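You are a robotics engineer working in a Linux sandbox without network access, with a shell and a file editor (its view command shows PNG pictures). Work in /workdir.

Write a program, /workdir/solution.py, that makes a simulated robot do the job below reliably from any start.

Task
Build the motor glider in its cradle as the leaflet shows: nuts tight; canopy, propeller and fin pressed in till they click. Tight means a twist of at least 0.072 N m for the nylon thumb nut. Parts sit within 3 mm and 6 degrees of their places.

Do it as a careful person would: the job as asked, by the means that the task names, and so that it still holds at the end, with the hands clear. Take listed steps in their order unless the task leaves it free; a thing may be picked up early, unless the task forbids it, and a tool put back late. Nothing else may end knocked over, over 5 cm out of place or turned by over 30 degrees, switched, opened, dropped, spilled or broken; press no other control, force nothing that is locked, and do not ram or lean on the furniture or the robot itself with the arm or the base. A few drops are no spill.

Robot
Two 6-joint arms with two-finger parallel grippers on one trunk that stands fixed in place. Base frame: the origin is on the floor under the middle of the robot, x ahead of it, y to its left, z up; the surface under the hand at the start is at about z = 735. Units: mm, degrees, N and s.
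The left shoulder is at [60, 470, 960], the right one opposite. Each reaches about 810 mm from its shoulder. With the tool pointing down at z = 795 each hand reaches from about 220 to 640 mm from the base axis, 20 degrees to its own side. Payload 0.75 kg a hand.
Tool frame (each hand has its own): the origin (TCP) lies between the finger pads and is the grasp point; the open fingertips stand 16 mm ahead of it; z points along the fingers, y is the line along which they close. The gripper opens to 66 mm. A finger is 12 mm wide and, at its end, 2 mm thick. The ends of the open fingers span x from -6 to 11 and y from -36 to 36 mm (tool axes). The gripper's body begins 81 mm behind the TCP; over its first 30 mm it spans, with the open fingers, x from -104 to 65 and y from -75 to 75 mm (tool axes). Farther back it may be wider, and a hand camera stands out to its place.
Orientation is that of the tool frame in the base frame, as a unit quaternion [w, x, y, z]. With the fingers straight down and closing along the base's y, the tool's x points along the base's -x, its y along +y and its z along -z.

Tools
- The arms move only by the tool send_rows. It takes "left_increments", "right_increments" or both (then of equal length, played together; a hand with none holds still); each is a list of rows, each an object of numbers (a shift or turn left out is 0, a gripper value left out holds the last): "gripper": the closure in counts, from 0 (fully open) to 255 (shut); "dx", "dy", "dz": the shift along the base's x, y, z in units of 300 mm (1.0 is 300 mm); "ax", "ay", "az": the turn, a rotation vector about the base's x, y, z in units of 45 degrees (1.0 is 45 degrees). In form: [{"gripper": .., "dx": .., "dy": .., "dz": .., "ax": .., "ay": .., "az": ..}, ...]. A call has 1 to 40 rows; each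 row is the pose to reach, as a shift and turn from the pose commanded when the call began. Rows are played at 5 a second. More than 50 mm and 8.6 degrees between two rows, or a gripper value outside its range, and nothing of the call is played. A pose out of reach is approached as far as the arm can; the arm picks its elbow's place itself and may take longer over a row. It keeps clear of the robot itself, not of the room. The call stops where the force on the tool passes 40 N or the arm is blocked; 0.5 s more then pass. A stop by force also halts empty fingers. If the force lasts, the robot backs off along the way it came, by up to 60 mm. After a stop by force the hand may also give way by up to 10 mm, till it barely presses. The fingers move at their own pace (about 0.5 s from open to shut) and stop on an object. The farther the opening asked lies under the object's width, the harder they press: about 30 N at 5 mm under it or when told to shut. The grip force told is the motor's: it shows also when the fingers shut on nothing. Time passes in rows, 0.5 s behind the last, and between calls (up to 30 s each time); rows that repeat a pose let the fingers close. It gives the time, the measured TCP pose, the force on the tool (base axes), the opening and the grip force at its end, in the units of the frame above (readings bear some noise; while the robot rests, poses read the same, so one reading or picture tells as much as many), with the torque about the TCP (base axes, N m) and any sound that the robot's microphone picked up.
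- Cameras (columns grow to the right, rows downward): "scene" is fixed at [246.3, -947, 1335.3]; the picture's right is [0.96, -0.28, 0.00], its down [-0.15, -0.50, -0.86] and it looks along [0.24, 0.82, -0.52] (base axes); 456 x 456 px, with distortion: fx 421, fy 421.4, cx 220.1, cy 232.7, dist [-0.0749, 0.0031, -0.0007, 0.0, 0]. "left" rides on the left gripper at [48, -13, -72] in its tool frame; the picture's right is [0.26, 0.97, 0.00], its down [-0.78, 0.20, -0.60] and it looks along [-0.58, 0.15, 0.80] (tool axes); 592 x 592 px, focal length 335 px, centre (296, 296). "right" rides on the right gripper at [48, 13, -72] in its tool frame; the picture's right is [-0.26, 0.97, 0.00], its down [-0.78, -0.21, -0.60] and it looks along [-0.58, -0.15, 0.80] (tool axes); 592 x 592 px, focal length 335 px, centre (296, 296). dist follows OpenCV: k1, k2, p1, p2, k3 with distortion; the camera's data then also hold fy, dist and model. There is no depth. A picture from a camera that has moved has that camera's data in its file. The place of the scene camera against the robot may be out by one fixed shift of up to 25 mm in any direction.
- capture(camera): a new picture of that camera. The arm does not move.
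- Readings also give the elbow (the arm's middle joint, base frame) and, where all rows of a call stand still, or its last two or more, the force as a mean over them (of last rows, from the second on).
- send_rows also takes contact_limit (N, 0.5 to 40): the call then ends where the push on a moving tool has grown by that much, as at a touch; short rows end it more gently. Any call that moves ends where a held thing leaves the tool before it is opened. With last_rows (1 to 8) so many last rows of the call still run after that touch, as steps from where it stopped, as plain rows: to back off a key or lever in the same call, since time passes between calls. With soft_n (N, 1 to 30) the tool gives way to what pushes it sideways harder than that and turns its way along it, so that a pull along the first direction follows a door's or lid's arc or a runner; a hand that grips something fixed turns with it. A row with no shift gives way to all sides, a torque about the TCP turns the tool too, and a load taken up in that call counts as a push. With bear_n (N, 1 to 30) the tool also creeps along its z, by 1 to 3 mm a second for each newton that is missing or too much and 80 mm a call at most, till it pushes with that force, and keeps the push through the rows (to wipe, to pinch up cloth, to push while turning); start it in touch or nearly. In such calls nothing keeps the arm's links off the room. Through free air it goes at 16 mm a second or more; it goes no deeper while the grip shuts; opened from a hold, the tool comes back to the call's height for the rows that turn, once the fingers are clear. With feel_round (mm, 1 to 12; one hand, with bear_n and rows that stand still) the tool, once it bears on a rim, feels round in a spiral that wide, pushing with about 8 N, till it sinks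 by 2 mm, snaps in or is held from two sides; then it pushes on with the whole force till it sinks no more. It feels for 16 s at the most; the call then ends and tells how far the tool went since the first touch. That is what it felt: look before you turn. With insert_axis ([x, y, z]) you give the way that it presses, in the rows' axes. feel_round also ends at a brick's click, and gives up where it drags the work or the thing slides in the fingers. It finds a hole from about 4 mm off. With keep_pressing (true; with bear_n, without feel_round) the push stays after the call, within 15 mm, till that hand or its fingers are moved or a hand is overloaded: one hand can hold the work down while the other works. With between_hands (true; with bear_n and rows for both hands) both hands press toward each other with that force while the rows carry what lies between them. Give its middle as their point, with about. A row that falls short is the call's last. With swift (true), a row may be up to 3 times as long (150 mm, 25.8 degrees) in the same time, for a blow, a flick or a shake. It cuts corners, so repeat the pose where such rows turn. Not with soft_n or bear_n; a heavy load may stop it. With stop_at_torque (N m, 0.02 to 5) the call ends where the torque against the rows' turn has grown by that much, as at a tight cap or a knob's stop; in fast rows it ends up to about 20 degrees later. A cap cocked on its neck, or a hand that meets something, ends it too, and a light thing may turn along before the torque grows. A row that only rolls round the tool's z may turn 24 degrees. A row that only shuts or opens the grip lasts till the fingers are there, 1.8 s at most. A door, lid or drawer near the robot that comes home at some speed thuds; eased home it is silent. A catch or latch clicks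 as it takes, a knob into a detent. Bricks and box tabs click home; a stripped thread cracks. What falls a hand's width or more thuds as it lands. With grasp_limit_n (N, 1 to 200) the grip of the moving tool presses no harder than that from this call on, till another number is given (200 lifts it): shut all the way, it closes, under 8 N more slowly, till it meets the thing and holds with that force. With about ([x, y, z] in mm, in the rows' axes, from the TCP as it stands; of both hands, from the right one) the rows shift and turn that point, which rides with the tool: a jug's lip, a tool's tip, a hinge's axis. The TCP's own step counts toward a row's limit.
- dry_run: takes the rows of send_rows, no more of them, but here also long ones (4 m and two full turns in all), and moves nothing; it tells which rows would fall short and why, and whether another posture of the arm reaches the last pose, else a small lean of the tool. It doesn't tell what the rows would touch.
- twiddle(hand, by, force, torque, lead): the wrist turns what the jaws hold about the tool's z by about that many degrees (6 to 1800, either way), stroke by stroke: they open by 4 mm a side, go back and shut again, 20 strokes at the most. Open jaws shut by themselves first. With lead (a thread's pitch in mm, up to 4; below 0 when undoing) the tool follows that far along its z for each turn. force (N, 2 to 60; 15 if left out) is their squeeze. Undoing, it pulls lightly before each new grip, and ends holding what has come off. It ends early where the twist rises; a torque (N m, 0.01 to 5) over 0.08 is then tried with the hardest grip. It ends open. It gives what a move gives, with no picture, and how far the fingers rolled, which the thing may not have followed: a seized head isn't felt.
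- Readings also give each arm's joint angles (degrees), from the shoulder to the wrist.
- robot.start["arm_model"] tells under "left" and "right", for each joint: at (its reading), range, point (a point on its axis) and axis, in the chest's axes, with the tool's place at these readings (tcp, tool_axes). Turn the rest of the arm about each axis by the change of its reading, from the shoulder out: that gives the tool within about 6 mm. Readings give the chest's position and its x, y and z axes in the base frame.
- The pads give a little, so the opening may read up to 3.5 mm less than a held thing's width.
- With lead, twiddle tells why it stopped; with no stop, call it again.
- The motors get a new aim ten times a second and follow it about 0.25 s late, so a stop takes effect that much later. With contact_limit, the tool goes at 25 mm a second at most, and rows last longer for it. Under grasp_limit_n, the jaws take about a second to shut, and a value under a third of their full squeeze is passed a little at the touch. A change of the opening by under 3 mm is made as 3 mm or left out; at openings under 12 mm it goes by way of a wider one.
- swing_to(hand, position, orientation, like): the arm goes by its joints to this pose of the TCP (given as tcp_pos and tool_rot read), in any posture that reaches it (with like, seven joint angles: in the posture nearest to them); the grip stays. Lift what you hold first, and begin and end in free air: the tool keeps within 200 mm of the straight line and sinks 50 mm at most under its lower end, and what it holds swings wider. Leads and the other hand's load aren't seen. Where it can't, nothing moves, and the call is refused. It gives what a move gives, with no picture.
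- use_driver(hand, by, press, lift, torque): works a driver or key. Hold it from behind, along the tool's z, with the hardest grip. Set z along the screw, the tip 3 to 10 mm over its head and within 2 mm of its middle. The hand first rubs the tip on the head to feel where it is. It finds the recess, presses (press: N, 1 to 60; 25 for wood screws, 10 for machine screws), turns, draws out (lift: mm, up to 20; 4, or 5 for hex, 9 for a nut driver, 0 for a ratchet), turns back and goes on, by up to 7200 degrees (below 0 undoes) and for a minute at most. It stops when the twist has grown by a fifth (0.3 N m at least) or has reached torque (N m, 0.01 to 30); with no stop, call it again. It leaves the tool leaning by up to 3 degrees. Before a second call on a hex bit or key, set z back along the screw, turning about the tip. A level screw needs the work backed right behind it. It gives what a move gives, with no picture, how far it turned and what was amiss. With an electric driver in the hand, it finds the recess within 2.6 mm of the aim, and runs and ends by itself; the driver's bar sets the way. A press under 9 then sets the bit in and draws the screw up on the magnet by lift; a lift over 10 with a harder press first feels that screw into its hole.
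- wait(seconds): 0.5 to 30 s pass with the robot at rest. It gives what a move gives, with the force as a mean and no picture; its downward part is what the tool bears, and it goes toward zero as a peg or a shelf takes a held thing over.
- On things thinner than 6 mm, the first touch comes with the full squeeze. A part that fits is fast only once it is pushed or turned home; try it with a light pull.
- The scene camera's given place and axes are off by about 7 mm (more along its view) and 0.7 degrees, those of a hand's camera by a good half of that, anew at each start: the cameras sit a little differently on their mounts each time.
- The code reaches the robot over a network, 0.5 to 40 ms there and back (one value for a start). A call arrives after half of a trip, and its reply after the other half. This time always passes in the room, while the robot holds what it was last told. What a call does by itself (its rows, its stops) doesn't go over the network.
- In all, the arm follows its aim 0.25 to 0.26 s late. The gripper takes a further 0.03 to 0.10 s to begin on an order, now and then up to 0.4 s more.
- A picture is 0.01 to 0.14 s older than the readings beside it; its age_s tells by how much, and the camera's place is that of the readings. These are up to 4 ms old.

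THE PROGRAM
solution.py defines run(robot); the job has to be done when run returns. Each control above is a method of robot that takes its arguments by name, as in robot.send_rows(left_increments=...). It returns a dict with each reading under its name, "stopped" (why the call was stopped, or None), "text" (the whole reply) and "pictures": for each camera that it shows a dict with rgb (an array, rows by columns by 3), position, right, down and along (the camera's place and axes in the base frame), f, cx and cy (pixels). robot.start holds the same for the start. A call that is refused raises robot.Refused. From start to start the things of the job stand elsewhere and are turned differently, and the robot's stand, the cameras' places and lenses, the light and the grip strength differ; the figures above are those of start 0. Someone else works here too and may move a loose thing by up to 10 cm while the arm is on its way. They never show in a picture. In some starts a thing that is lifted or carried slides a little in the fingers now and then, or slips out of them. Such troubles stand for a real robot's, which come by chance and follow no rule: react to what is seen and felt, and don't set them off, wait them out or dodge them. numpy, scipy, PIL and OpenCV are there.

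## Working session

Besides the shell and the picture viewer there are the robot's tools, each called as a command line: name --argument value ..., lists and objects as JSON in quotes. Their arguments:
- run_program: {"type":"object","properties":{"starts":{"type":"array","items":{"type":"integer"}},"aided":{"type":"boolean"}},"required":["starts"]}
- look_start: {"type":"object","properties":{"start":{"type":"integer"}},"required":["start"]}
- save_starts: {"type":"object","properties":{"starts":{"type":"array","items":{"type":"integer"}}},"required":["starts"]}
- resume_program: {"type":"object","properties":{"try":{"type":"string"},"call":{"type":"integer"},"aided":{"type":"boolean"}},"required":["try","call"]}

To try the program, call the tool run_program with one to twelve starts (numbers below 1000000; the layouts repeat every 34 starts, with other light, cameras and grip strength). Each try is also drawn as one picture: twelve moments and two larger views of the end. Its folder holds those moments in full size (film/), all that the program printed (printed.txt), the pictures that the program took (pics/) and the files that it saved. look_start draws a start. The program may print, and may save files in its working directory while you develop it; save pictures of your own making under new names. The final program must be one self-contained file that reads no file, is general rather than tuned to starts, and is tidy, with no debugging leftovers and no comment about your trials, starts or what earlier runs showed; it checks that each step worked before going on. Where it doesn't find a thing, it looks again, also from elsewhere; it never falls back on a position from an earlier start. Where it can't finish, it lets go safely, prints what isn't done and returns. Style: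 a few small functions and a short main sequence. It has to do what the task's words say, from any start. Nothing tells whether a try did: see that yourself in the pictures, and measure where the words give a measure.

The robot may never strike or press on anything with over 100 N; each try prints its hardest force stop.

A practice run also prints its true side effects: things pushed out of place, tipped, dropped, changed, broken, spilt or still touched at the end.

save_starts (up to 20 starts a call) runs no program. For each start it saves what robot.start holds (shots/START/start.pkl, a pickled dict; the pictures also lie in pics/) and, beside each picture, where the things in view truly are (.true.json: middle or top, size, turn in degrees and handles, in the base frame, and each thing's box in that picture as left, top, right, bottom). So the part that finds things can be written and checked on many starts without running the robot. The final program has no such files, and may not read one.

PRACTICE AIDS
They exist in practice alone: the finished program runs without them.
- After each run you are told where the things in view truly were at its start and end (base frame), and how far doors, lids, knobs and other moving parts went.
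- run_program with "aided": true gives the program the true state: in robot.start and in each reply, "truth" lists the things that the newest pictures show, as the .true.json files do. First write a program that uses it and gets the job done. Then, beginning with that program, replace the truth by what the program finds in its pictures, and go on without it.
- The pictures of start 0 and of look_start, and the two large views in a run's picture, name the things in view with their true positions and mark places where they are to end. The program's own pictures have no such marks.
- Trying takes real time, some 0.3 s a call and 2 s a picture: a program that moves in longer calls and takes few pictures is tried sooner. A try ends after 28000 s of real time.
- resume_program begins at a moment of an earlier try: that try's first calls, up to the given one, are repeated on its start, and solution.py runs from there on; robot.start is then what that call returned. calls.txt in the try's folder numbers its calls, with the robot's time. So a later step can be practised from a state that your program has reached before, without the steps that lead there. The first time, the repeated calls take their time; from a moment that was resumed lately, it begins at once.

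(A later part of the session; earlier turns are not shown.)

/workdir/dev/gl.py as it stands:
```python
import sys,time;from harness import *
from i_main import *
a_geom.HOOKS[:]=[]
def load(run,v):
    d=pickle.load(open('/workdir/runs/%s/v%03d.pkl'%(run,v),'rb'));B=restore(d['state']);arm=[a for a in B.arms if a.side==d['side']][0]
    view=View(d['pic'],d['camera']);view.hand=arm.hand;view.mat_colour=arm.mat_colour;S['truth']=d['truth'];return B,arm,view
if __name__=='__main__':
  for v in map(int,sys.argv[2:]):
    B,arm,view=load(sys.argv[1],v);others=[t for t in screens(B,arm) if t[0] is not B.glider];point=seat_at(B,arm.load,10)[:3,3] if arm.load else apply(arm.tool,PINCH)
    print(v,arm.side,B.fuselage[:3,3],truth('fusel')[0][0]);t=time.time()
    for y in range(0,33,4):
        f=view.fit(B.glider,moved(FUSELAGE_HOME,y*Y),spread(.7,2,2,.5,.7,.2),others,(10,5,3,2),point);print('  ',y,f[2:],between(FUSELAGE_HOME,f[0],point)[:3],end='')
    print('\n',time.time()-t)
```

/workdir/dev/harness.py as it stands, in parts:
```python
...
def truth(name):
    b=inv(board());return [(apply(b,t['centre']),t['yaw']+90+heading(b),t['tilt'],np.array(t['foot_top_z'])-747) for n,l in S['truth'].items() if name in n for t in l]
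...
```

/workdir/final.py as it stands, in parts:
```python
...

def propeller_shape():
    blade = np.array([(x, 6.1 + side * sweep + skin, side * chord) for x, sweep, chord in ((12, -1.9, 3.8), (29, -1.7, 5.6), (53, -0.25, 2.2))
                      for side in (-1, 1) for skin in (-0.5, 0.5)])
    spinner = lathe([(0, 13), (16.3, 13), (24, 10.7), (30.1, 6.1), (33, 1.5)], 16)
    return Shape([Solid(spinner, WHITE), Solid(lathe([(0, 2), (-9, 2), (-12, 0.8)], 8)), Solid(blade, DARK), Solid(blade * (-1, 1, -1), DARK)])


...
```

View /workdir/pics/m.png

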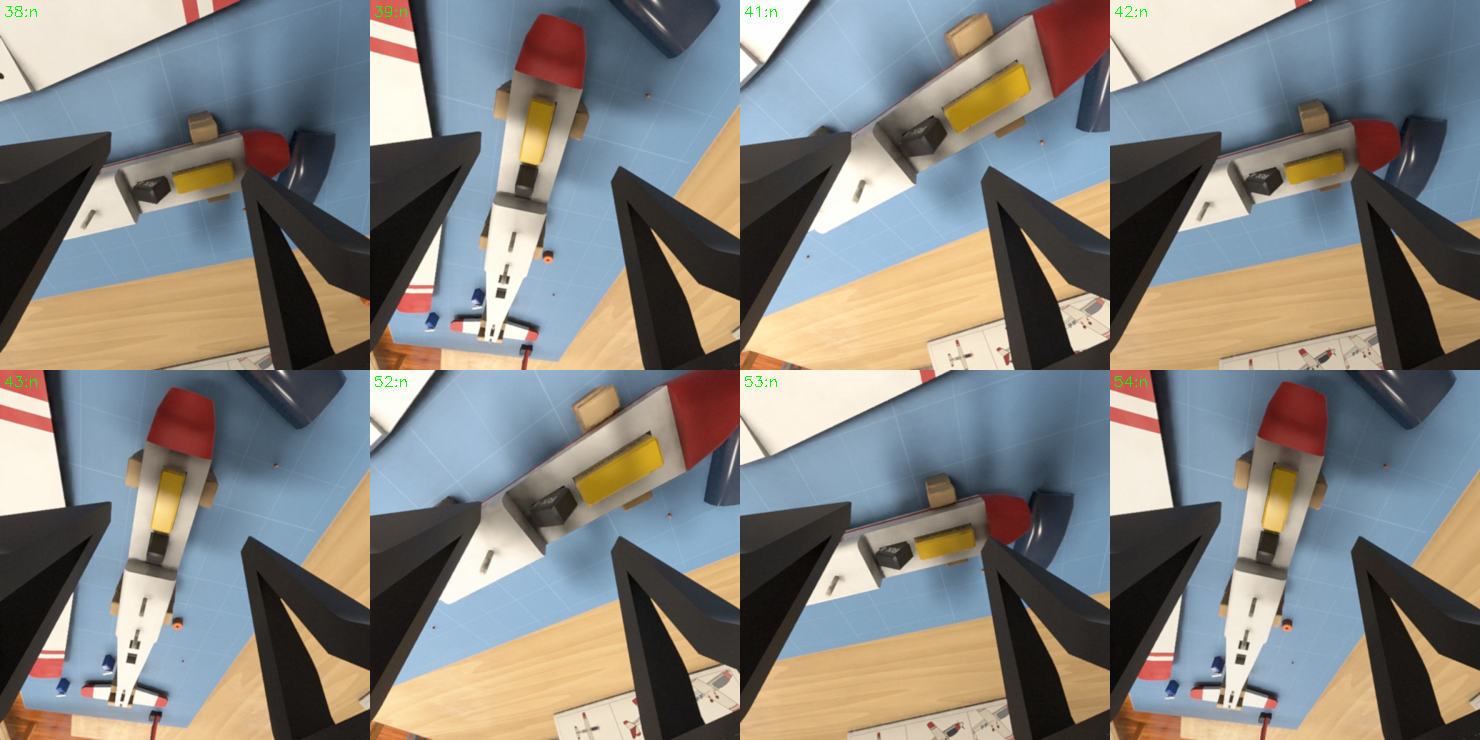

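```bash
cd /workdir; cat > dev/ev.py <<'E'
"""ev.py RUN_start name: events with the truth of that part"""
from gl import *
run,name=sys.argv[1:3];on=False
for l in open('/workdir/runs/%s/log.txt'%run):
    w=l.split()
    if w[3]=='PLAN': on=w[4]==name
    if w[3] in('PLAN','TROUBLE','INJECT','hunted','spotted','tamp','seated','gripped') and (name in l or on and w[3] in('TROUBLE','tamp','gripped')):
        try: S['truth']=pickle.load(open('/workdir/runs/%s/%s.pkl'%(run,'v%03d'%int(w[2][1:])),'rb'))['truth']
        except Exception: pass
        T=['%s y%d t%d %s'%(t[0].round().astype(int),t[1],t[2],t[3].astype(int)) for t in truth('glider '+name if name=='propeller' else name)] if w[3] in('PLAN','TROUBLE','seated') else []
        print(w[0],' '.join(w[2:])[:95].replace('install ',''),'|',*T)
E
cd dev; python ev.py 051_start211 receiver | tail -9;  python ev.py 051_start207 tailplane; python ev.py 051_start215 tailplane; python ev.py 051_start213 tailplane;  python ev.py 051_start212 tailplane
```

```text
89 v31 gripped 13.10 24.70 14 [0.08 1.58 1.25] [-0.4 -0.5 0.8] |
96 v33 INJECT receiver [ 12.1 103.57 99.93] 0.00 |
96 v33 TROUBLE stopped in row 3: the held thing left the tool | [ 19  98 102] y1 t4 [ 91 113]
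100 v34 seated receiver (6, 22) (28, 45) [-1.43 0.95 9.68 -0.62 3.84 -0.57] | [17 96 68] y0 t50 [56 80]
100 v34 PLAN receiver left 24 True 6.83 5.02 [15.18 95.54 53.96] | [17 96 68] y0 t50 [56 80]
102 v35 TROUBLE the receiver is not where it was | [17 96 68] y0 t50 [56 80]
183 v71 TROUBLE not found: receiver | [17 96 68] y0 t50 [56 80]
257 v107 TROUBLE not found: receiver | [17 96 68] y0 t50 [56 80]
335 v143 TROUBLE not found: receiver | [17 96 68] y0 t50 [56 80]
245 v70 PLAN tailplane right 6 True 0.00 0.11 [ 14.98 -173.57 65.16] | [  23 -284   12] y0 t0 [10 15]
254 v72 gripped 49.60 5.60 59.30 [-0.01 -0.13 -0.64] [-0.6 0.6 1.4] |
261 v74 INJECT tailplane [ 0.86 -175.73 97.41] 0.00 |
261 v74 TROUBLE stopped in row 3: the held thing left the tool | [  18 -131  111] y0 t1 [107 114]
265 v75 seated tailplane (6, 150) (26, 152) [-2.61 1.16 0.22 -1.43 -1.17 -5.51] | [  14 -131   66] y1 t0 [64 69]
267 v76 seated tailplane (8, 138) (21, 144) [-2.32 -1.88 2.48 2.85 -0.91 1.05] | [  14 -131   66] y1 t0 [64 69]
267 v76 TROUBLE the tailplane is not seen in its seat | [  14 -131   66] y1 t0 [64 69]
271 v78 hunted tailplane 1.26 [ 13.2 -131.27 65.96] [0. 0.01 1. ] |
271 v78 PLAN tailplane right 20 True 0.51 0.08 [ 15.22 -176.74 64.02] | [  14 -131   66] y1 t0 [64 69]
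279 v80 gripped 48.70 4.90 59.30 [-0.26 -1.76 -3.07] [0.3 0. 2.8] |
294 v84 seated tailplane (39, 333) (313, 352) [ 0.38 -0.9 11.38 -2.6 -0.1 0.14] | [  17 -178   78] y1 t2 [74 82]
294 v84 TROUBLE the tailplane does not sit right | [  17 -178   78] y1 t2 [74 82]
296 v84 PLAN tailplane right 6 True 2.61 0.08 [ 15.22 -176.74 64.02] | [  17 -178   78] y1 t2 [74 82]
304 v86 gripped 48.10 8.80 59.30 [ 1.95 -0.89 -0.24] [-1.6 -1. 1.4] |
322 v90 seated tailplane (53, 337) (334, 363) [ 0.61 -2.32 11.44 -2.65 -0.09 -0.26] | [  17 -179   78] y0 t2 [74 82]
322 v90 TROUBLE the tailplane does not sit right | [  17 -179   78] y0 t2 [74 82]
324 v90 PLAN tailplane right 6 True 2.67 0.08 [ 15.22 -176.74 64.02] | [  17 -179   78] y0 t2 [74 82]
333 v92 gripped 47.60 5.40 59.30 [ 1.26 -2.72 -0.1 ] [-0.4 -0.3 1.7] |
348 v96 seated tailplane (100, 346) (281, 361) [-1.52 -2.43 13.74 -7.56 -0.19 0.1 ] | [  15 -180   81] y1 t8 [74 87]
348 v96 TROUBLE the tailplane does not sit right | [  15 -180   81] y1 t8 [74 87]
724 v238 PLAN tailplane right 6 True 0.00 0.13 [ 15.17 -172.24 64.01] | [  23 -284   12] y0 t0 [10 15]
732 v240 gripped 47.40 4.80 59.30 [ 0.31 -0.22 -0.98] [-0.9 0.6 1.1] |
736 v241 INJECT tailplane [ 46.85 -195.35 127.82] 0.00 |
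736 v241 TROUBLE stopped in row 3: the held thing left the tool | [  22 -285   12] y0 t0 [10 15]
742 v242 seated tailplane (4, 147) (12, 147) [ 0. -0.02 0. -0. 0. 0.01] | [  38 -279   12] y0 t0 [10 15]
744 v243 seated tailplane (0, 151) (14, 149) [-2.02 -0.44 -1.03 -1.09 1.72 -0.77] | [  38 -279   12] y0 t0 [10 15]
744 v243 TROUBLE the tailplane is not seen in its seat | [  38 -279   12] y0 t0 [10 15]
748 v244 PLAN tailplane right 9 True 3.55 4.57 [ 19.86 -184.94 62.16] | [  38 -279   12] y0 t0 [10 15]
757 v246 gripped 48.90 5.30 59.30 [-0.35 0.96 -1.56] [-1.6 -0.6 1.4] |
769 v249 TROUBLE stopped in row 11 (right hand): the force on the tool passed its limit at  | [   9 -180   81] y-1 t3 [77 85]
782 v250 PLAN tailplane right 9 True 4.83 5.77 [ 6.55 -176.24 64.16] | [  39 -277   62] y0 t15 [36 88]
790 v252 gripped 48.30 4.30 59.30 [ 1.61 0.34 -0.67] [-0.1 0.5 1.8] |
801 v255 TROUBLE stopped in row 11 (right hand): the force on the tool passed its limit at  | [   6 -175   80] y-1 t6 [68 91]
812 v256 PLAN tailplane right 9 True 4.81 5.77 [ 6.55 -176.24 64.16] | [  40 -279   62] y0 t17 [33 90]
821 v258 gripped 48.30 4.30 59.30 [0.7 0.23 0.44] [-1. -0.6 3.2] |
837 v262 seated tailplane (28, 333) (52, 343) [ 0.19 0.46 -0.09 0.62 -0.04 -0.19] | [ -20 -171   57] y6 t40 [ -3 116]
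840 v263 seated tailplane (6, 146) (43, 143) [-1.24 5.51 0.18 4.65 6.62 2.74] | [ -20 -171   57] y6 t40 [ -3 116]
842 v264 seated tailplane (3, 146) (13, 142) [ 0.05 -0. -0. -0.03 -0.07 0.09] | [ -20 -171   57] y6 t40 [ -3 116]
842 v264 TROUBLE the tailplane is not seen in its seat | [ -20 -171   57] y6 t40 [ -3 116]
1041 v324 spotted tailplane 1.42 [ -74.55 -167.19 2.64] [0.01 0. 1. ] |
266 v75 PLAN tailplane right 6 True 0.00 0.36 [ 16.09 -176.23 65.63] | [  22 -284   12] y0 t0 [10 15]
276 v77 gripped 48.40 4.00 59.30 [-0.32 -0.42 -1.89] [-0.5 0. 0.2] |
281 v78 INJECT tailplane [ 42.52 -278.02 86.69] 0.90 |
281 v78 TROUBLE stopped in row 3: the held thing left the tool | [  22 -285   13] y0 t0 [10 15]
285 v79 PLAN tailplane right 6 True 0.19 0.36 [ 16.09 -176.23 65.63] | [  20 -287   12] y0 t0 [10 15]
293 v81 gripped 47.00 4.80 59.30 [-0.07 -1.52 -0.85] [-0.9 0.3 1.4] |
306 v85 seated tailplane (289, 323) (289, 323) [ 0.85 1.01 -0.02 0.26 0.09 -0.11] | [  16 -176   66] y0 t0 [64 69]
315 v87 tamp 4.00 [-0.17 -0.34 -0.24] [ 1.6 -1.8 11.1] |
316 v87 tamp 6.50 [-0.28 -0.34 -1.44] [ 2.4 -1.7 11.5] |
384 v100 PLAN tailplane right 6 True 0.00 0.37 [ 13.25 -179.89 65.08] | [  22 -284   12] y0 t0 [10 15]
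393 v102 gripped 49.20 4.80 59.30 [ 2.33 -0.59 -0.15] [-0.9 -0.8 0.5] |
401 v104 INJECT tailplane [ 5.08 -181.74 89.82] 0.50 |
401 v104 TROUBLE stopped in row 3: the held thing left the tool | [  19 -133  110] y0 t1 [105 115]
405 v105 seated tailplane (40, 148) (139, 147) [-0.5 7.73 3.6 6.64 0.46 -0.1 ] | [  15 -169   70] y0 t6 [64 76]
405 v105 PLAN tailplane right 7 True 5.36 0.18 [ 14.59 -176.87 64.04] | [  15 -169   70] y0 t6 [64 76]
414 v107 gripped 49.40 5.10 59.30 [-0.66 -0.61 -1.97] [-0.6 -1.7 0.5] |
418 v109 TROUBLE the tailplane sits badly in the fingers | [  18 -136  108] y1 t2 [103 113]
429 v110 PLAN tailplane right 6 True 0.32 0.07 [ 14.49 -176.9 64.09] | [  22 -286   68] y0 t1 [64 72]
438 v112 gripped 49.70 4.00 59.30 [-0.26 -0.97 -0.31] [-0.4 0.3 1.6] |
452 v116 seated tailplane (297, 333) (298, 334) [ 0.1 0.13 -0.07 -0.29 -0.17 -0.35] | [  15 -177   66] y0 t0 [64 69]
```

```bash
cd /workdir/dev; python ev.py 051_start211 wing | tail -12;  python ev.py 051_start212 wing;  python ev.py 051_start213 wing; python ev.py 051_start213 fin | head -12; python ev.py 051_start207 fin;  python ev.py 051_start209 nut | head -4; grep TROUBLE ../runs/051_start212/log.txt | head -4 | cut -c1-120
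```

```text
583 v205 TROUBLE the wing is not seen in its seat | [74 33 81] y1 t25 [-26 187]
587 v207 hunted wing 0.86 [62.3 36.72 84.51] [-0.41 -0. 0.91] |
587 v207 PLAN wing right 16 True 30.92 30.00 [15.7 27.44 80.04] | [74 33 81] y1 t25 [-26 187]
596 v209 gripped 0.90 0.10 32 [ 1.26 -3.24 -3.14] [-3.6 -3. 0.3] |
596 v209 TROUBLE the wing was missed | [74 33 81] y1 t25 [-26 187]
607 v212 hunted wing 0.87 [96.69 21.22 69.19] [-0.39 0.03 0.92] |
607 v212 PLAN wing right 17 True 31.99 30.00 [15.7 27.44 80.04] | [89 23 75] y7 t23 [-27 176]
619 v214 gripped 0.00 0.00 32 [ 1.61 -1.7 -6.55] [ 0.2 -0.2 -0.2] |
619 v214 TROUBLE the wing was missed | [89 23 75] y7 t23 [-27 176]
625 v216 hunted wing 0.88 [112.81 10.95 58.77] [-0.32 0.49 0.81] |
625 v216 PLAN wing right 9 True 39.90 10.01 [15.7 27.44 80.04] | [103   8  66] y3 t36 [-36 167]
633 v218 TROUBLE the hand does not get there | [103   8  66] y3 t36 [-36 167]
479 v124 PLAN wing left 5 True 0.00 0.58 [15.4 27.07 82.13] | [-114    0   22] y90 t0 [12 32]
490 v126 gripped 30.50 4.30 32 [-0.34 -3.62 0.39] [-0.4 4.6 6.5] |
495 v127 INJECT wing [ -3.49 -22. 238.64] 0.00 |
495 v127 TROUBLE stopped in row 3: the held thing left the tool | [-114   -1   24] y90 t3 [10 37]
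509 v132 hunted wing 0.87 [ 66.8 -39.88 64.85] [ 0.21 -0.7 0.68] |
509 v132 TROUBLE the wing cannot be reached | [ 66 -32  65] y255 t47 [-19 148]
513 v134 hunted wing 0.96 [ 67.03 -42.05 61.29] [ 0.21 -0.69 0.69] |
513 v134 TROUBLE the wing cannot be reached | [ 66 -32  65] y255 t47 [-19 148]
517 v136 hunted wing 0.98 [ 67.39 -41.52 61.95] [ 0.21 -0.69 0.69] |
517 v136 TROUBLE the wing cannot be reached | [ 66 -32  65] y255 t47 [-19 148]
521 v138 hunted wing 0.94 [ 64.46 -42.86 60.8 ] [ 0.21 -0.69 0.69] |
521 v138 PLAN wing left 10 True 32.14 15.53 [15.4 27.07 82.13] | [ 66 -32  65] y255 t47 [-19 148]
530 v140 gripped 0.00 0.00 32 [-2.63 3.35 -6.61] [-4.3 2.3 -0.2] |
530 v140 TROUBLE the wing was missed | [ 66 -32  65] y255 t47 [-19 148]
400 v111 PLAN wing right 8 True 10.00 10.44 [12.46 26.57 80.13] | [-122   -2   22] y85 t0 [11 33]
409 v113 gripped 30.20 4.10 32 [ 0.94 -2.47 -1.35] [-1.5 -2.7 0.5] |
413 v114 INJECT wing [-74.52 9.74 115.36] 0.00 |
413 v114 TROUBLE stopped in row 3: the held thing left the tool | [-123   -1   22] y85 t0 [12 33]
417 v115 PLAN wing right 8 True 9.80 10.44 [12.46 26.57 80.13] | [-124   -4   22] y85 t0 [12 33]
425 v117 gripped 30.20 5.50 32 [-0.55 -1.75 -0.9 ] [-1.4 -0.6 2.5] |
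453 v127 TROUBLE the wing sits badly in the fingers | [-50  25 147] y-1 t12 [115 180]
464 v128 PLAN wing right 8 True 10.79 10.44 [12.46 26.57 80.13] | [-119   -5   72] y83 t12 [50 94]
472 v130 gripped 30.70 4.70 32 [ 1.85 -1.68 -0.49] [0.9 1.6 3. ] |
487 v136 TROUBLE the wing sits badly in the fingers | [ 15 -20 140] y1 t3 [119 162]
497 v137 PLAN wing right 8 True 10.59 10.44 [12.46 26.57 80.13] | [-120   -1   67] y84 t1 [53 80]
505 v139 gripped 30.20 5.90 32 [ 1.48 -1.07 -0.73] [-0.8 1. 2.8] |
522 v145 seated wing (100, 135) (101, 134) [ 0.15 -0.31 0.05 0.17 -0.25 -0.28] | [15 27 90] y0 t0 [ 80 100]
527 v147 TROUBLE secure the propeller is not seen in its seat | [15 27 90] y0 t0 [ 80 100]
320 v88 PLAN fin right 22 True 0.00 0.08 [ 15.55 -175.98 53.02] | [  95 -388   42] y0 t8 [ 0 84]
322 v89 TROUBLE the fin is not where it was | [  95 -388   42] y0 t8 [ 0 84]
328 v90 PLAN fin right 22 True 8.07 0.08 [ 15.55 -175.98 53.02] | [  95 -388   42] y0 t8 [ 0 84]
337 v92 gripped 2.00 32.90 5.00 [ 0.42 -0.29 -0.22] [1.4 0. 4.5] |
390 v108 TROUBLE the fin does not go in | [  18 -182  110] y0 t4 [ 66 153]
398 v110 seated fin (3, 56) (8, 78) [-0.02 -0.08 0.01 -0.13 0. -0.02] | [  65 -158    2] y56 t90 [0 5]
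400 v111 seated fin (4, 44) (14, 48) [-0.23 -1.14 -0.61 6.89 -2.05 -1.36] | [  65 -158    2] y56 t90 [0 5]
400 v111 TROUBLE secure the fin is not seen in its seat | [  65 -158    2] y56 t90 [0 5]
453 v127 TROUBLE the wing sits badly in the fingers | [  65 -158    2] y56 t90 [0 5]
487 v136 TROUBLE the wing sits badly in the fingers | [  65 -158    2] y56 t90 [0 5]
350 v96 PLAN fin right 22 True 0.00 0.08 [ 15.21 -176.74 53.02] | [ 104 -387   42] y0 t0 [ 0 84]
358 v98 gripped 2.00 31.90 5.00 [-1.31 -0.55 -1. ] [0.1 0.2 5.1] |
366 v100 INJECT fin [ 6.15 -182.29 117.38] 2.00 |
388 v106 TROUBLE the fin sits badly in the fingers | [   0 -183  138] y1 t2 [ 95 181]
398 v107 PLAN fin right 23 True 0.20 0.10 [ 19.65 -172.26 51.53] | [ 103 -385   87] y0 t2 [ 44 130]
407 v109 gripped 2.00 32.10 5.00 [-0.47 0.05 -0.38] [-0.3 -0.5 3.1] |
425 v115 seated fin (4, 60) (13, 70) [ 0.24 -5.27 -2.54 0.84 1.54 0.19] | [   2 -110   16] y190 t119 [-33  65]
427 v116 seated fin (2, 52) (4, 61) [-0.04 -0.02 -0.01 0.03 -0.07 0.07] | [   2 -110   16] y191 t119 [-33  65]
429 v117 seated fin (0, 34) (5, 44) [ 0.17 1.36 8.52 -2.7 0.32 0.08] | [   2 -110   16] y191 t119 [-33  65]
429 v117 TROUBLE the fin is not seen in its seat | [   2 -110   16] y191 t119 [-33  65]
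435 v120 hunted fin 1.03 [ 13.55 -106.37 4.43] [-1. 0.04 0.04] |
435 v120 PLAN fin right 70 False 3.15 0.00 [ -21.8 -427.82 2.5 ] | [   2 -110   16] y191 t119 [-33  65]
437 v121 TROUBLE the fin is not where it was | [   2 -110   16] y191 t119 [-33  65]
445 v124 spotted fin 1.05 [ 2.4 -108.25 30.41] [0. 1. 0.07] |
445 v124 TROUBLE the fin cannot be reached | [   2 -110   16] y191 t119 [-33  65]
472 v136 hunted fin 0.90 [-83.27 175.18 22.23] [1. 0.02 0.09] |
472 v136 TROUBLE the fin cannot be reached | [   2 -110   16] y191 t119 [-33  65]
868 v246 spotted fin 1.19 [ -17.43 -113.05 2.52] [1. 0. 0.] |
32 v12 spotted nut 1.57 [ 71.29 -129.8 5.99] [-0. -0. 1.] |
40 v16 spotted nut 1.56 [ 54.6 195.09 6. ] [ 0. -0. 1.] |
521 v140 TROUBLE the nut cannot be reached | [  70 -130    6] y128 t0 [ 0 12] [ 55 194   6] y178 t0 [ 0 12]
534 v144 spotted nut 1.47 [ 71.54 -130.13 6. ] [0. 0. 1.] |
160 342s v48 TROUBLE install stopped in row 3: the held thing left the tool
177 392s v53 TROUBLE install stopped in row 25 (left hand): the force on the tool passed its limit at 47 N (the readings
309 672s v85 TROUBLE install stopped in row 3: the held thing left the tool
378 795s v100 TROUBLE secure stopped in row 3 (left hand): the arm was blocked; the commanded pose is now the measured o
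```

```bash
cd /workdir; dev/seg 051_start213 306 400 'arrived|measure' | awk '!(/ load / && c++>3) && !(/ glider / && d++>5)' | cut -c1-120; dev/seg 051_start212 158 178 'measure'
```

```text
306 v85 glider [(28, 34)] [ 0.32 -1.01 0.03 0. -0.08 -0.05]
306 v85 seated tailplane (289, 323) (289, 323) [ 0.85 1.01 -0.02 0.26 0.09 -0.11]
306 v85 CHECKPOINT done6 306
309 v86 glider [(83, 98)] [ 0.08 0.12 0.11 0.02 -0.2 0.01]
309 v86 seated canopy (84, 87) (90, 91) [ 0.58 -0.23 0.5 0.09 -0.3 -0.47]
315 v87 tamp 4.00 [-0.17 -0.34 -0.24] [ 1.6 -1.8 11.1]
316 v87 !!  {'heard': 'snap'}
316 v87 tamp 6.50 [-0.28 -0.34 -1.44] [ 2.4 -1.7 11.5]
320 v88 glider [(140, 185)] [0.28 0.01 0.13 0.02 0.07 0.06]
320 v88 seated canopy (159, 171) (160, 171) [-0.05 0.5 0.32 -0.84 0.4 -0.59]
320 v88 PLAN fin right 22 True 0.00 0.08 [ 15.55 -175.98 53.02]
322 v89 TROUBLE install the fin is not where it was
328 v90 PLAN fin right 22 True 8.07 0.08 [ 15.55 -175.98 53.02]
337 v92 gripped 2.00 32.90 5.00 [ 0.42 -0.29 -0.22] [1.4 0. 4.5]
338 v93 load fin [(72, 80)] [-0.73 0.49 -0.07 -0.77 0.02 -1.07]
338 v93 lift [0. 0. 0.] 31
342 v94 load fin [(112, 116)] [ 0.32 -0.13 -0.01 0.65 -1.68 0.31]
342 v94 glider [(269, 310)] [ 1.12 0.02 0.13 0.01 -0.15 0.11]
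342 v94 offset 48.49 [ 4.08 -6.32 0. ] [-2.5 0.22 -0.59]
345 v95 load fin [(103, 119)] [ 0.09 0.04 -0.08 0.06 -0.13 0.12]
345 v95 glider [(287, 315)] [ 1.18 -0.01 0.12 0.02 -0.12 0.09]
345 v95 offset 22.65 [ 0.3 -0.17 0. ] [-0.18 0.01 0.11]
345 v95 CHECKPOINT over7 345
346 v95 peck 5.39 [ 0.44 -0.99 0. ] [-2.2 -1.4 8.7]
347 v95 peck 5.20 [ 0.12 -0.8 0. ] [-2. -1.3 8.3]
348 v95 peck 3.85 [0.72 0.02 0. ] [-1.7 -0.5 4. ]
349 v96 load fin [(93, 100)] [-0.06 0. -0.02 0.01 -0.08 -0.06]
349 v96 glider [(282, 312)] [ 0.45 -0.36 -0.14 0.74 -0.23 0.04]
349 v96 offset 13.55 [1.11 0.43 0. ] [-0.49 -0.04 0.08]
352 v97 offset 45.92 [4.27 2.38 0. ] [ 0.34 -3.32 -1.17]
355 v98 offset 22.18 [0.2 0.51 0. ] [0.08 0.01 0.18]
355 v98 CHECKPOINT over7 355
356 v98 peck 3.22 [3. 0.6 0. ] [ 0.6 -0.3 1.3]
357 v98 !!  {'heard': 'pop'}
357 v98 peck 8.06 [ 1.85 -0.22 0. ] [-2.7 -1.8 10.6]
358 v98 peck 7.26 [1.32 0.68 0. ] [-3.9 -2.1 9.5]
359 v99 offset 16.47 [0.63 0.65 0. ] [-0.28 0.63 -0.1 ]
362 v100 offset 43.13 [ 1.22 -1.39 0. ] [-0.45 0.12 -0.27]
365 v101 offset 22.02 [1.18 0.94 0. ] [ 0.13 -0.1 -0.33]
365 v101 CHECKPOINT over7 365
366 v101 peck 7.74 [2.65 1.23 0. ] [-1.8 -0.6 8.5]
367 v101 peck 7.31 [ 1.71 -0.02 0. ] [-2.2 -0.8 9.8]
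368 v101 peck 7.84 [0.75 0.13 0. ] [-2.3 0.5 8.8]
369 v102 offset 17.30 [0.58 0.25 0. ] [-0.03 0.12 0.01]
372 v103 offset 45.23 [2.45 0.62 0. ] [-0.18 -0.56 -0.26]
375 v104 offset 23.44 [ 1.93 -0.23 0. ] [0.24 0.01 0.02]
375 v104 CHECKPOINT over7 375
376 v104 peck 6.99 [0.76 0.36 0. ] [-1.7 -1.5 11. ]
377 v104 !!  {'heard': 'pop'}
377 v104 peck 7.13 [0.38 1.56 0. ] [-2.1 -1.3 9.2]
378 v104 peck 7.00 [ 0.91 -0.97 0. ] [-2.6 -0.6 9.6]
379 v105 offset 16.32 [ 0.47 -0.98 0. ] [-0.18 0.49 -0.14]
380 v105 !!  {'heard': 'snap'}
382 v106 offset 44.47 [ 2.94 -0. 0. ] [-0.34 -0.6 -0.11]
385 v107 offset 22.05 [-0.19 -0.52 0. ] [-0.11 0.02 0.01]
385 v107 CHECKPOINT over7 385
386 v107 !!  {'heard': 'pop'}
386 v107 peck 7.68 [2.67 0.1 0. ] [-2.8 -0.7 9.3]
387 v107 peck 7.48 [0.7 0.45 0. ] [-3.4 -1.8 10.7]
388 v107 peck 7.43 [2.53 0.56 0. ] [-1.8 -0.9 10.3]
389 v108 offset 16.61 [2.17 0.78 0. ] [ 0.43 -0.09 0.01]
390 v108 TROUBLE install the fin does not go in
392 v108 CHECKPOINT done7 392
395 v109 seated canopy (24, 88) (88, 89) [ 3.75 0.78 1.86 -0.38 -2.88 -2.27]
398 v110 seated fin (3, 56) (8, 78) [-0.02 -0.08 0.01 -0.13 0. -0.02]
400 v111 seated fin (4, 44) (14, 48) [-0.23 -1.14 -0.61 6.89 -2.05 -1.36]
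400 v111 TROUBLE secure the fin is not seen in its seat
400 v111 PLAN wing right 8 True 10.00 10.44 [12.46 26.57 80.13]
160 v48 INJECT servo [-14.37 -39.39 103.88] 0.00
160 v48 TROUBLE install stopped in row 3: the held thing left the tool
167 v50 hunt servo 0.54 0.48 1 True [-15.76 -68.24 13.92] [ 0.19 0.68 -0.71]
167 v50 hunt servo 0.52 0.32 0 True [-13.9 -68.48 13.63] [ 0.03 -0.1 0.99]
167 v50 hunt servo 0.52 0.32 0 True [-13.7 -69.51 14.81] [-0.01 -0.06 1. ]
167 v50 hunt servo 0.53 0.46 1 True [-16.88 -68.88 16.07] [ 0.38 0.39 -0.84]
167 v50 hunt servo 0.52 0.52 1 True [-10.5 -68.6 9.19] [ 0.6 -0.64 -0.49]
167 v50 hunt servo 0.51 0.59 1 True [-15.13 -71.85 16.87] [-0.31 0.64 0.7 ]
169 v51 spotted servo 1.25 [-13.21 -64.91 7.18] [ 0.99 -0. 0.15]
169 v51 PLAN servo left 81 False 38.01 45.00 [-55. 300. 0.]
176 v53 arrived [-3.77 1.17 -0.84 -0.13 0.39 -0.34] [-1.7 4.1 2.8]
177 v53 !! stopped in row 25 (left hand): the force on the tool passed its limit at 47 N (the readings are from after the stop) {}
177 v53 TROUBLE install stopped in row 25 (left hand): the force on the tool passed its limit at 47 N (the readings are from after the stop)
```

```bash
cd /workdir/dev; cat pk.py; python pk.py 048; python pk.py 051; grep -c "pop" ../runs/04[678]*/log.txt ../runs/051*/log.txt | grep -v ':0'
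```

```text
import sys,glob,re,collections
out=collections.defaultdict(list)
for f in sorted(sum([glob.glob('/workdir/runs/%s_*/log.txt'%r) for r in sys.argv[1:]],[])):
    name=side=None;n=0
    for l in open(f):
        w=l.split()
        if w[3]=='PLAN': name,side=w[4],w[5][0]
        if w[3]=='peck': n+=1
        elif w[3] in('push','seated','TROUBLE','PLAN') and n: out[name].append('%d%s'%(n,side));n=0
for k,v in out.items(): print(k,' '.join(v))
battery 1l 1l 1l 1l 1l 1l 1l 1l 1l 1l 1l 1l 1l
receiver 1l 1l 1l 1l 1l 2l 1l 4l 1l 15l 27l 1l 2l 1l 1l 1l 1l 5l
servo 1r 2r 1r 1r 1r 1r 1r 1r 1r 1r 1r 1r 1r 1r 1r 1r 1r 1r 1l 1r 1r 1r 1r
canopy 1l 1l 1l 1l 1l 2l 1l 1l 1l 1l 1l
propeller 3l 1l 2l 1l 11l 1l 1l 1l 1l 1l 1l
fin 6r 6r 4r 6r 6r 6r 6r 4r 6r 3r
wing 1r 1r 2r 7r 1r 1r 1l 1r 1r 2r
nut 1l 2l 1l 1r 1l 1l 14l 1l 1r 1r 1l 1r 4l 1l 1r 1r 2l 27r 1r 2r
battery 1l 1l 1l 1l 1l 1l 1l
receiver 9l 1l 1l 4l 1l 1l 1l 1l 1l 1l 4l
servo 2r 1r 1r 1r 1r 1r 1r 1r 1r 1r 4l 1r 1r 1r 1r 1r
canopy 1l 3l 1l 1l 1l 1l 1l 1l 1l 1l 1l
propeller 1l 1l 1l 1l 2l 2l 1l 1l 1l 1l 1l 1l 1l 1l 1l 1l 1l 1l 1l 1l 1l 1l 1l
wing 2r 1r 1r 1r 1r 1r 1r 2r 1r 4l 6r 3r 1r 13r 4r
nut 1r 1r 2l 1l 1r 1r 4l 1l 7l 1l 15l 1r 1l 1r
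fin 6r 2r 7r 2r 1r 15r
../runs/046_start174/log.txt:1
../runs/046_start176/log.txt:2
../runs/046_start178/log.txt:2
../runs/046_start179/log.txt:2
../runs/046_start180/log.txt:2
../runs/048_start188/log.txt:1
../runs/048_start189/log.txt:1
../runs/048_start190/log.txt:1
../runs/048_start191/log.txt:2
../runs/048_start193/log.txt:1
../runs/048_start196/log.txt:2
../runs/048_start198/log.txt:2
../runs/051_start207/log.txt:2
../runs/051_start209/log.txt:1
../runs/051_start212/log.txt:1
../runs/051_start213/log.txt:4
```

```bash
cd /workdir/runs; for f in 04[68]*/log.txt 051*/log.txt; do grep -v -E " (look|load|glider|measure|fingers|try|hint|hunt) " $f | grep -B1 -A1 "'pop" | grep -v "^--" | cut -d' ' -f1,4-9 | cut -c1-42 | paste - - - | sed "s/!!  {'heard'://; s/^/$(echo $f | cut -c1-12) /"; done | cut -c1-150
```

```text
046_start174 375 gripped 57.70 33.60 59.30 [ 0.42	377  'pop'}	379 offset 41.53 [ 3.76 48.14 0.
046_start176 375 offset 17.08 [ 0.81 -2.97 0.	376  'pop'}	376 peck 1.43 [-0.41 -0.35 0. ]
046_start176 378 push 2 -4.49 [-1.56 -2.53 0.	379  'pop'}	380 !!  {'heard': 'snap'}
046_start178 404 offset -4.41 [-2.6 6.85 0. ]	405  'pop'}	405 push 2 -5.42 [-1.55 5.62 0.
046_start178 441 offset 1.43 [-2.98 8.37 0. ]	442  'pop'}	442 push 2 -2.78 [2.62 8.52 0.
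046_start179 263 gripped 57.80 33.20 59.30 [-0.23 2.04	265  'pop'}	267 offset 44.49 [ 3.5 39.73 0.
046_start179 342 CHECKPOINT over8 342	343  'pop'}	343 peck -0.16 [-0. -0.52 0. ]
046_start180 328 gripped 58.00 23.80 59.30 [-1.4 2.03	330  'pop'}	332 offset 44.07 [ 3.54 40.51 0.
046_start180 385 peck 3.01 [-0.07 0.59 0. ]	386  'pop'}	386 peck 4.82 [-0.02 -0.41 0. ]
048_start188 358 CHECKPOINT over8 358	359  'pop'}	359 peck 1.76 [ 0.73 -0.68 0.
048_start189 765 poise 4.10 [-0.28 -0.22 0. ]	766  'pop'}	769 seated tailplane (314, 339) (314, 339)
048_start190 448 offset 17.69 [-0.34 -1.84 0. ]	449  'pop'}	449 peck -0.36 [-1.2 -0.5 0. ]
048_start191 292 peck 4.06 [ 0.36 -0.37 0.	293  'pop'}	293 peck 5.69 [-0.84 1.13 0. ]
048_start191 301 push 2 -0.11 [-0.62 -0.68 0.	302  'pop'}	306 seated wing (105, 141) (108, 139)
048_start193 462 offset 15.87 [ 1.15 -1.71 0.	463 !! stopped in row 3 (right	463 TROUBLE install stopped in row 3
048_start196 297 offset 14.09 [0.01 0.58 0. ]	298  'pop'}	298 push 2 -1.39 [-1.51 -0.2 0.
048_start196 300  'pop'}	303 seated wing (110, 144) (116, 148)	
048_start198 269 poise 4.08 [-0.15 -0.1 0. ]	270  'pop'}	273 seated tailplane (296, 334) (296, 334)
048_start198 667 TROUBLE install stopped in row 13	671 !! stopped in row 9 (right	671 TROUBLE install stopped in row 9
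051_start207 286 CHECKPOINT over6 286	287  'pop, pop'}	287 poise 8.00 [-1.29 0.65 0. ]
051_start207 315 poise 5.56 [-1.03 -0.23 0. ]	316  'pop'}	316 poise 5.29 [1.38 0.35 0. ]
051_start209 411 poise 4.58 [-1.93 -0.5 0. ]	412  'pop'}	412 poise 3.76 [-0.66 -1.12 0. ]
051_start212 530 TROUBLE install the wing was missed	531  'pop, pop'}	532 !!  {'heard': 'snap'}
051_start213 302 poise 3.92 [ 0.24 -0.47 0.	303  'pop'}	306 seated tailplane (289, 323) (289, 323)
051_start213 356 peck 3.22 [3. 0.6 0. ]	357  'pop'}	357 peck 8.06 [ 1.85 -0.22 0.
051_start213 376 peck 6.99 [0.76 0.36 0. ]	377  'pop'}	377 peck 7.13 [0.38 1.56 0. ]
051_start213 385 CHECKPOINT over7 385	386  'pop'}	386 peck 7.68 [2.67 0.1 0. ]
```

```bash
cd /workdir/dev; cat > pr.py <<'E'
from gl import *
import glob
def roll(r,v):
    try: T=pickle.load(open(r+'/v%03d.pkl'%v,'rb'))['truth']['glider propeller'][0]
    except Exception: return -1
    h=(T['foot_top_z'][1]-T['foot_top_z'][0])/2;return round(float(np.degrees(np.arcsin(np.clip(h/54.6,0,1)))-13.8))
for r in sorted(sum([glob.glob('/workdir/runs/%s_*'%r) for r in sys.argv[1:]],[])):
    L=[l.split() for l in open(r+'/log.txt')];i=[k for k,w in enumerate(L) if w[3:5]==['CHECKPOINT','done5']]
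    if not i: continue
    v=int(L[i[0]][2][1:]);last=int(L[-1][2][1:]);P=[w for w in L[:i[0]] if w[3]=='push'][-1]
    print(r[-8:],[roll(r,k) for k in (v-1,v,v+1,v+4,v+12,last)],P[4],' '.join(P[-4:]))
E
python pr.py 048 051
```

```text
start188 [11, 11, 10, 10, 10, 10] 10.50 -0.48] [-3.1 20.7 3.8]
start189 [0, 1, 1, 1, 1, 1] 10.50 -0.23] [-3.6 21. 6.5]
start190 [8, 9, 8, 8, 8, 8] 10.50 -0.52] [-3.3 21.8 4.3]
start191 [1, 1, 0, 0, 0, 0] 10.50 [-5.2 21.9 8. ]
start193 [11, 12, 9, 9, 9, 9] 13.00 -0.32] [-4.9 17. 4.2]
start194 [1, 1, 1, 1, 1, 1] 10.50 -0.56] [-3.4 18.2 3.8]
start195 [1, 1, 1, 1, 1, 1] 10.50 -0.63] [-1. 17.1 -0.2]
start196 [0, 1, 0, 0, 0, 0] 8.00 -0.05] [-4. 15. 10.6]
start197 [1, 1, 0, 0, 0, 0] 10.50 0.16] [-2.7 17.3 4.8]
start198 [1, 1, 0, 0, 0, 3] 8.00 -0.32] [-4. 15.6 6.1]
start204 [1, 1, 1, 1, 1, 1] 10.50 0.39] [-3.5 19.9 8.1]
start205 [10, 11, 11, 11, 11, 11] 13.00 [-3.9 20.6 2. ]
start207 [1, 1, 0, 0, 3, 25] 10.50 [-1.8 16.7 0. ]
start208 [1, 1, 3, 3, 3, 3] 18.00 1.17] [-2. 19. 10.]
start209 [1, 2, 0, 0, 0, 1] 10.50 -0.55] [-3.2 18.3 1.5]
start211 [3, 3, 4, 4, 4, 4] 10.50 [ 1.2 18.9 2.3]
start212 [1, 2, 1, 1, 1, 1] 13.00 -0.57] [-0.7 18.4 0.1]
start213 [1, 1, 0, 0, 0, 11] 10.50 0.41] [-5.1 18.9 6.2]
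```

```bash
cd /workdir/dev; ./seg 051_start205 266 287 'glider'; ./seg 048_start190 1 2000 | grep -E "measure propeller|load propeller" | head -6;  ./seg 048_start189 1 2000 | grep -E "measure propeller|load propeller" | head -6; python sv.py 051_start205 s480 84 85 86 87 89 90
```

```text
266 v83 measure nut [(0, 0), (0, 0)] [-0. 0. 0. 0. 0. 0.]
266 v83 spotted nut 1.45 [ 59.9 -239.09 6. ] [-0. -0. 1.]
266 v83 PLAN propeller left 17 True 17.19 15.02 [ 15.79 205.88 56.11]
268 v84 measure propeller [(133, 165)] [-0.6 -0.7 -0.28 1.76 -0.9 0.18]
270 v85 measure propeller [(148, 190), (148, 190)] [-0.07 -0.13 0.27 -1.94 -0.49 -0.42]
271 v85 arrived [-0.36 -0.47 -0.02 -0.29 -0.2 -0.02] [-1.3 0.6 0.7]
273 v85 gripped 24.10 33.40 26 [-0.9 -0.58 -0.97] [-1.3 0.4 0. ]
274 v86 load propeller [(173, 223), (172, 221)] [ 0.22 -0.02 0.57 0.99 0.39 0.35]
274 v86 lift [0. 0. 0.] 27
282 v87 look l no grid
282 v88 load propeller [(172, 227), (172, 227)] [-0.07 -0.03 0.17 0.05 0.09 0.04]
282 v88 offset 16.80 [ 1.42 0. 24.46] [ 0.57 -0.8 -0.54]
285 v88 look l no grid
285 v89 load propeller [(173, 227), (174, 227)] [-0.07 0.01 0.1 0.08 -0.37 -0.01]
285 v89 offset 18.53 [-0.68 0. 0.55] [ 0.24 -0.17 -0.19]
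285 v89 CHECKPOINT over5 285
286 v89 peck 0.31 [ 0.25 0. -0.25] [-1.3 2. 0.9]
287 v89 look l no grid
287 v90 load propeller [(174, 225), (175, 226)] [-0.1 0.01 0.15 0.03 -0.56 -0.04]
287 v90 offset 5.44 [-0.18 0. -0.87] [ 0.54 0.02 -0.09]
348 v101 measure propeller [(113, 139)] [-0.38 -1.07 -0.27 1.88 0.14 0.05]
351 v102 measure propeller [(154, 192)] [-0.06 -0.11 0.3 -2.53 -2.32 -0.39]
356 v103 load propeller [(171, 219), (172, 219)] [ 0.21 -0.01 0.04 0.38 0.12 0.32]
365 v105 load propeller [(172, 221), (173, 221)] [-0.14 0.06 0.31 0.04 0.07 0.08]
368 v106 load propeller [(169, 221), (168, 220)] [-0.04 -0.03 0.04 0.04 -0.16 0. ]
370 v107 load propeller [(167, 220), (168, 222)] [-0.03 0.01 0.06 0.07 0.1 0.05]
712 v296 measure propeller [(151, 158)] [-0.61 -0.55 0.32 -0.77 4.22 0.97]
715 v297 measure propeller [(154, 170)] [-0.02 0.09 -0.01 0.6 0.94 -0.6 ]
719 v298 load propeller [(69, 74)] [-1.09 0.04 0.57 1.33 0.13 0.18]
728 v300 load propeller [(37, 75), (34, 72)] [ 0.11 -0.05 -0.13 0.06 -0.27 0.03]
731 v301 load propeller [(65, 75)] [-0.06 0.03 -0. 0.02 0.21 0.05]
733 v302 load propeller [(68, 76)] [ 0.05 -0. -0.03 -0.06 -1.01 -0.02]
```

View /workdir/pics/m.png

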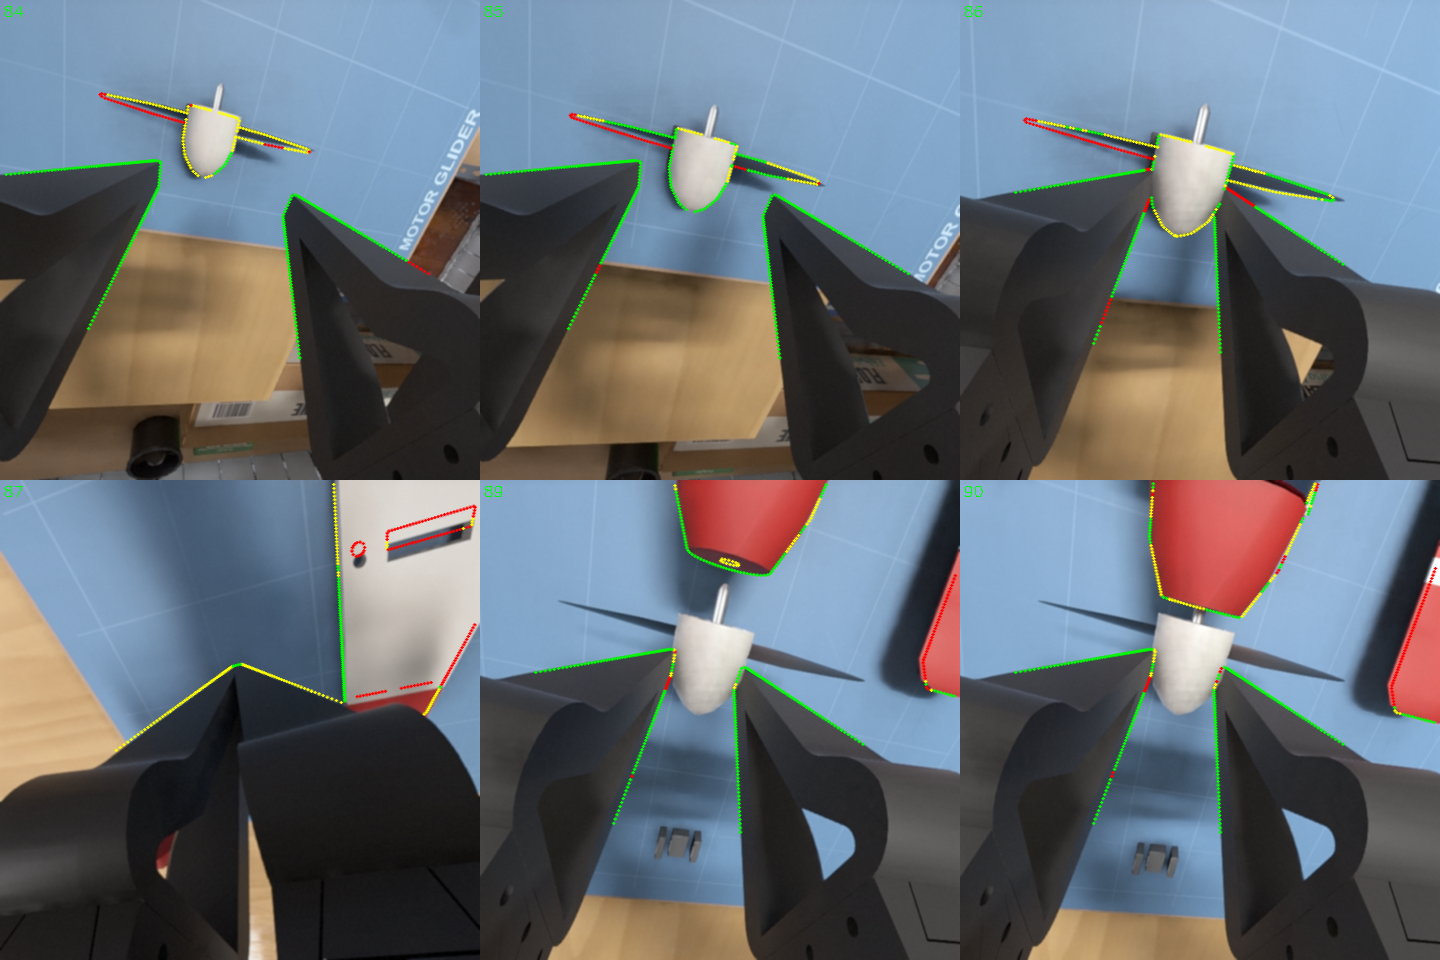

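```bash
cd /workdir/dev; cat > pr2.py <<'E'
from pr import *
E
sed -i 's/^for r in sorted/for r in [] if __name__!="__main__" else sorted/' pr.py; cat > pr2.py <<'E'
from pr import *
for r in sorted(sum([glob.glob('/workdir/runs/%s_*'%r) for r in sys.argv[1:]],[])):
    L=[l.split() for l in open(r+'/log.txt')];P=[k for k,w in enumerate(L) if w[3:5]==['PLAN','propeller']]
    if not P: continue
    w=L[P[0]];v=int(w[2][1:]);M=[' '.join(x[5:]).split(')] [')[1].rstrip(']').split()[4] for x in L[P[0]:P[0]+30] if x[3:5] in(['measure','propeller'],['load','propeller'])][:3]
    print(r[-8:],w[6],[roll(r,k) for k in (0,v+1,v+2,v+3,v+5,v+6)],M)
E
python pr2.py 048 051
```

```text
start188 17 [9, 14, 14, 15, 9, 10] ['-1.75', '-0.15', '0.56']
start189 16 [9, 15, 15, 15, 1, 0] ['4.22', '0.94', '0.13']
start190 17 [9, 13, 13, 13, 8, 8] ['0.14', '-2.32', '0.12']
start191 16 [9, 9, 9, 10, 1, 1] ['-0.89', '0.81', '0.12']
start193 17 [9, 13, 13, 16, 9, 8] ['0.48', '-0.07', '0.1']
start194 17 [9, 9, 9, 9, 1, 1] ['-0.01', '-0.54', '-0.09']
start195 16 [9, 9, 9, 10, 0, 1] ['-0.53', '0.52', '0.02']
start196 16 [9, 10, 10, 10, 0, 0] ['0.58', '0.63', '-0.07']
start197 16 [9, 12, 12, 13, 0, 1] ['2.72', '0.73', '0.39']
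start198 16 [9, 12, 12, 12, 1, 1] ['2.51', '0.85', '0.53']
start204 16 [9, 8, 8, 8, 0, 1] ['-1.38', '0.46', '0.14']
start205 17 [9, 15, 15, 16, 10, 10] ['-0.9', '-0.49', '0.39']
start207 16 [9, 11, 11, 11, 15, 15] ['1.33', '0.87', '-0.']
start208 16 [9, 9, 9, 10, 1, 1] ['0.25', '0.32', '0.68']
start209 16 [9, 10, 10, 11, 14, 14] ['0.53', '0.38', '-0.18']
start211 17 [9, 15, 15, 13, 15, 15] ['0.83', '0.45', '-0.39']
start212 16 [9, 11, 11, 12, 0, 11] ['1.13', '0.89', '-0.12']
start213 17 [9, 9, 9, 10, 15, 15] ['1.14', '-2.3', '2.16']
start215 17 [9, 13, 13, 13, 15, 15] ['-0.2', '-0.58', '0.13']
```

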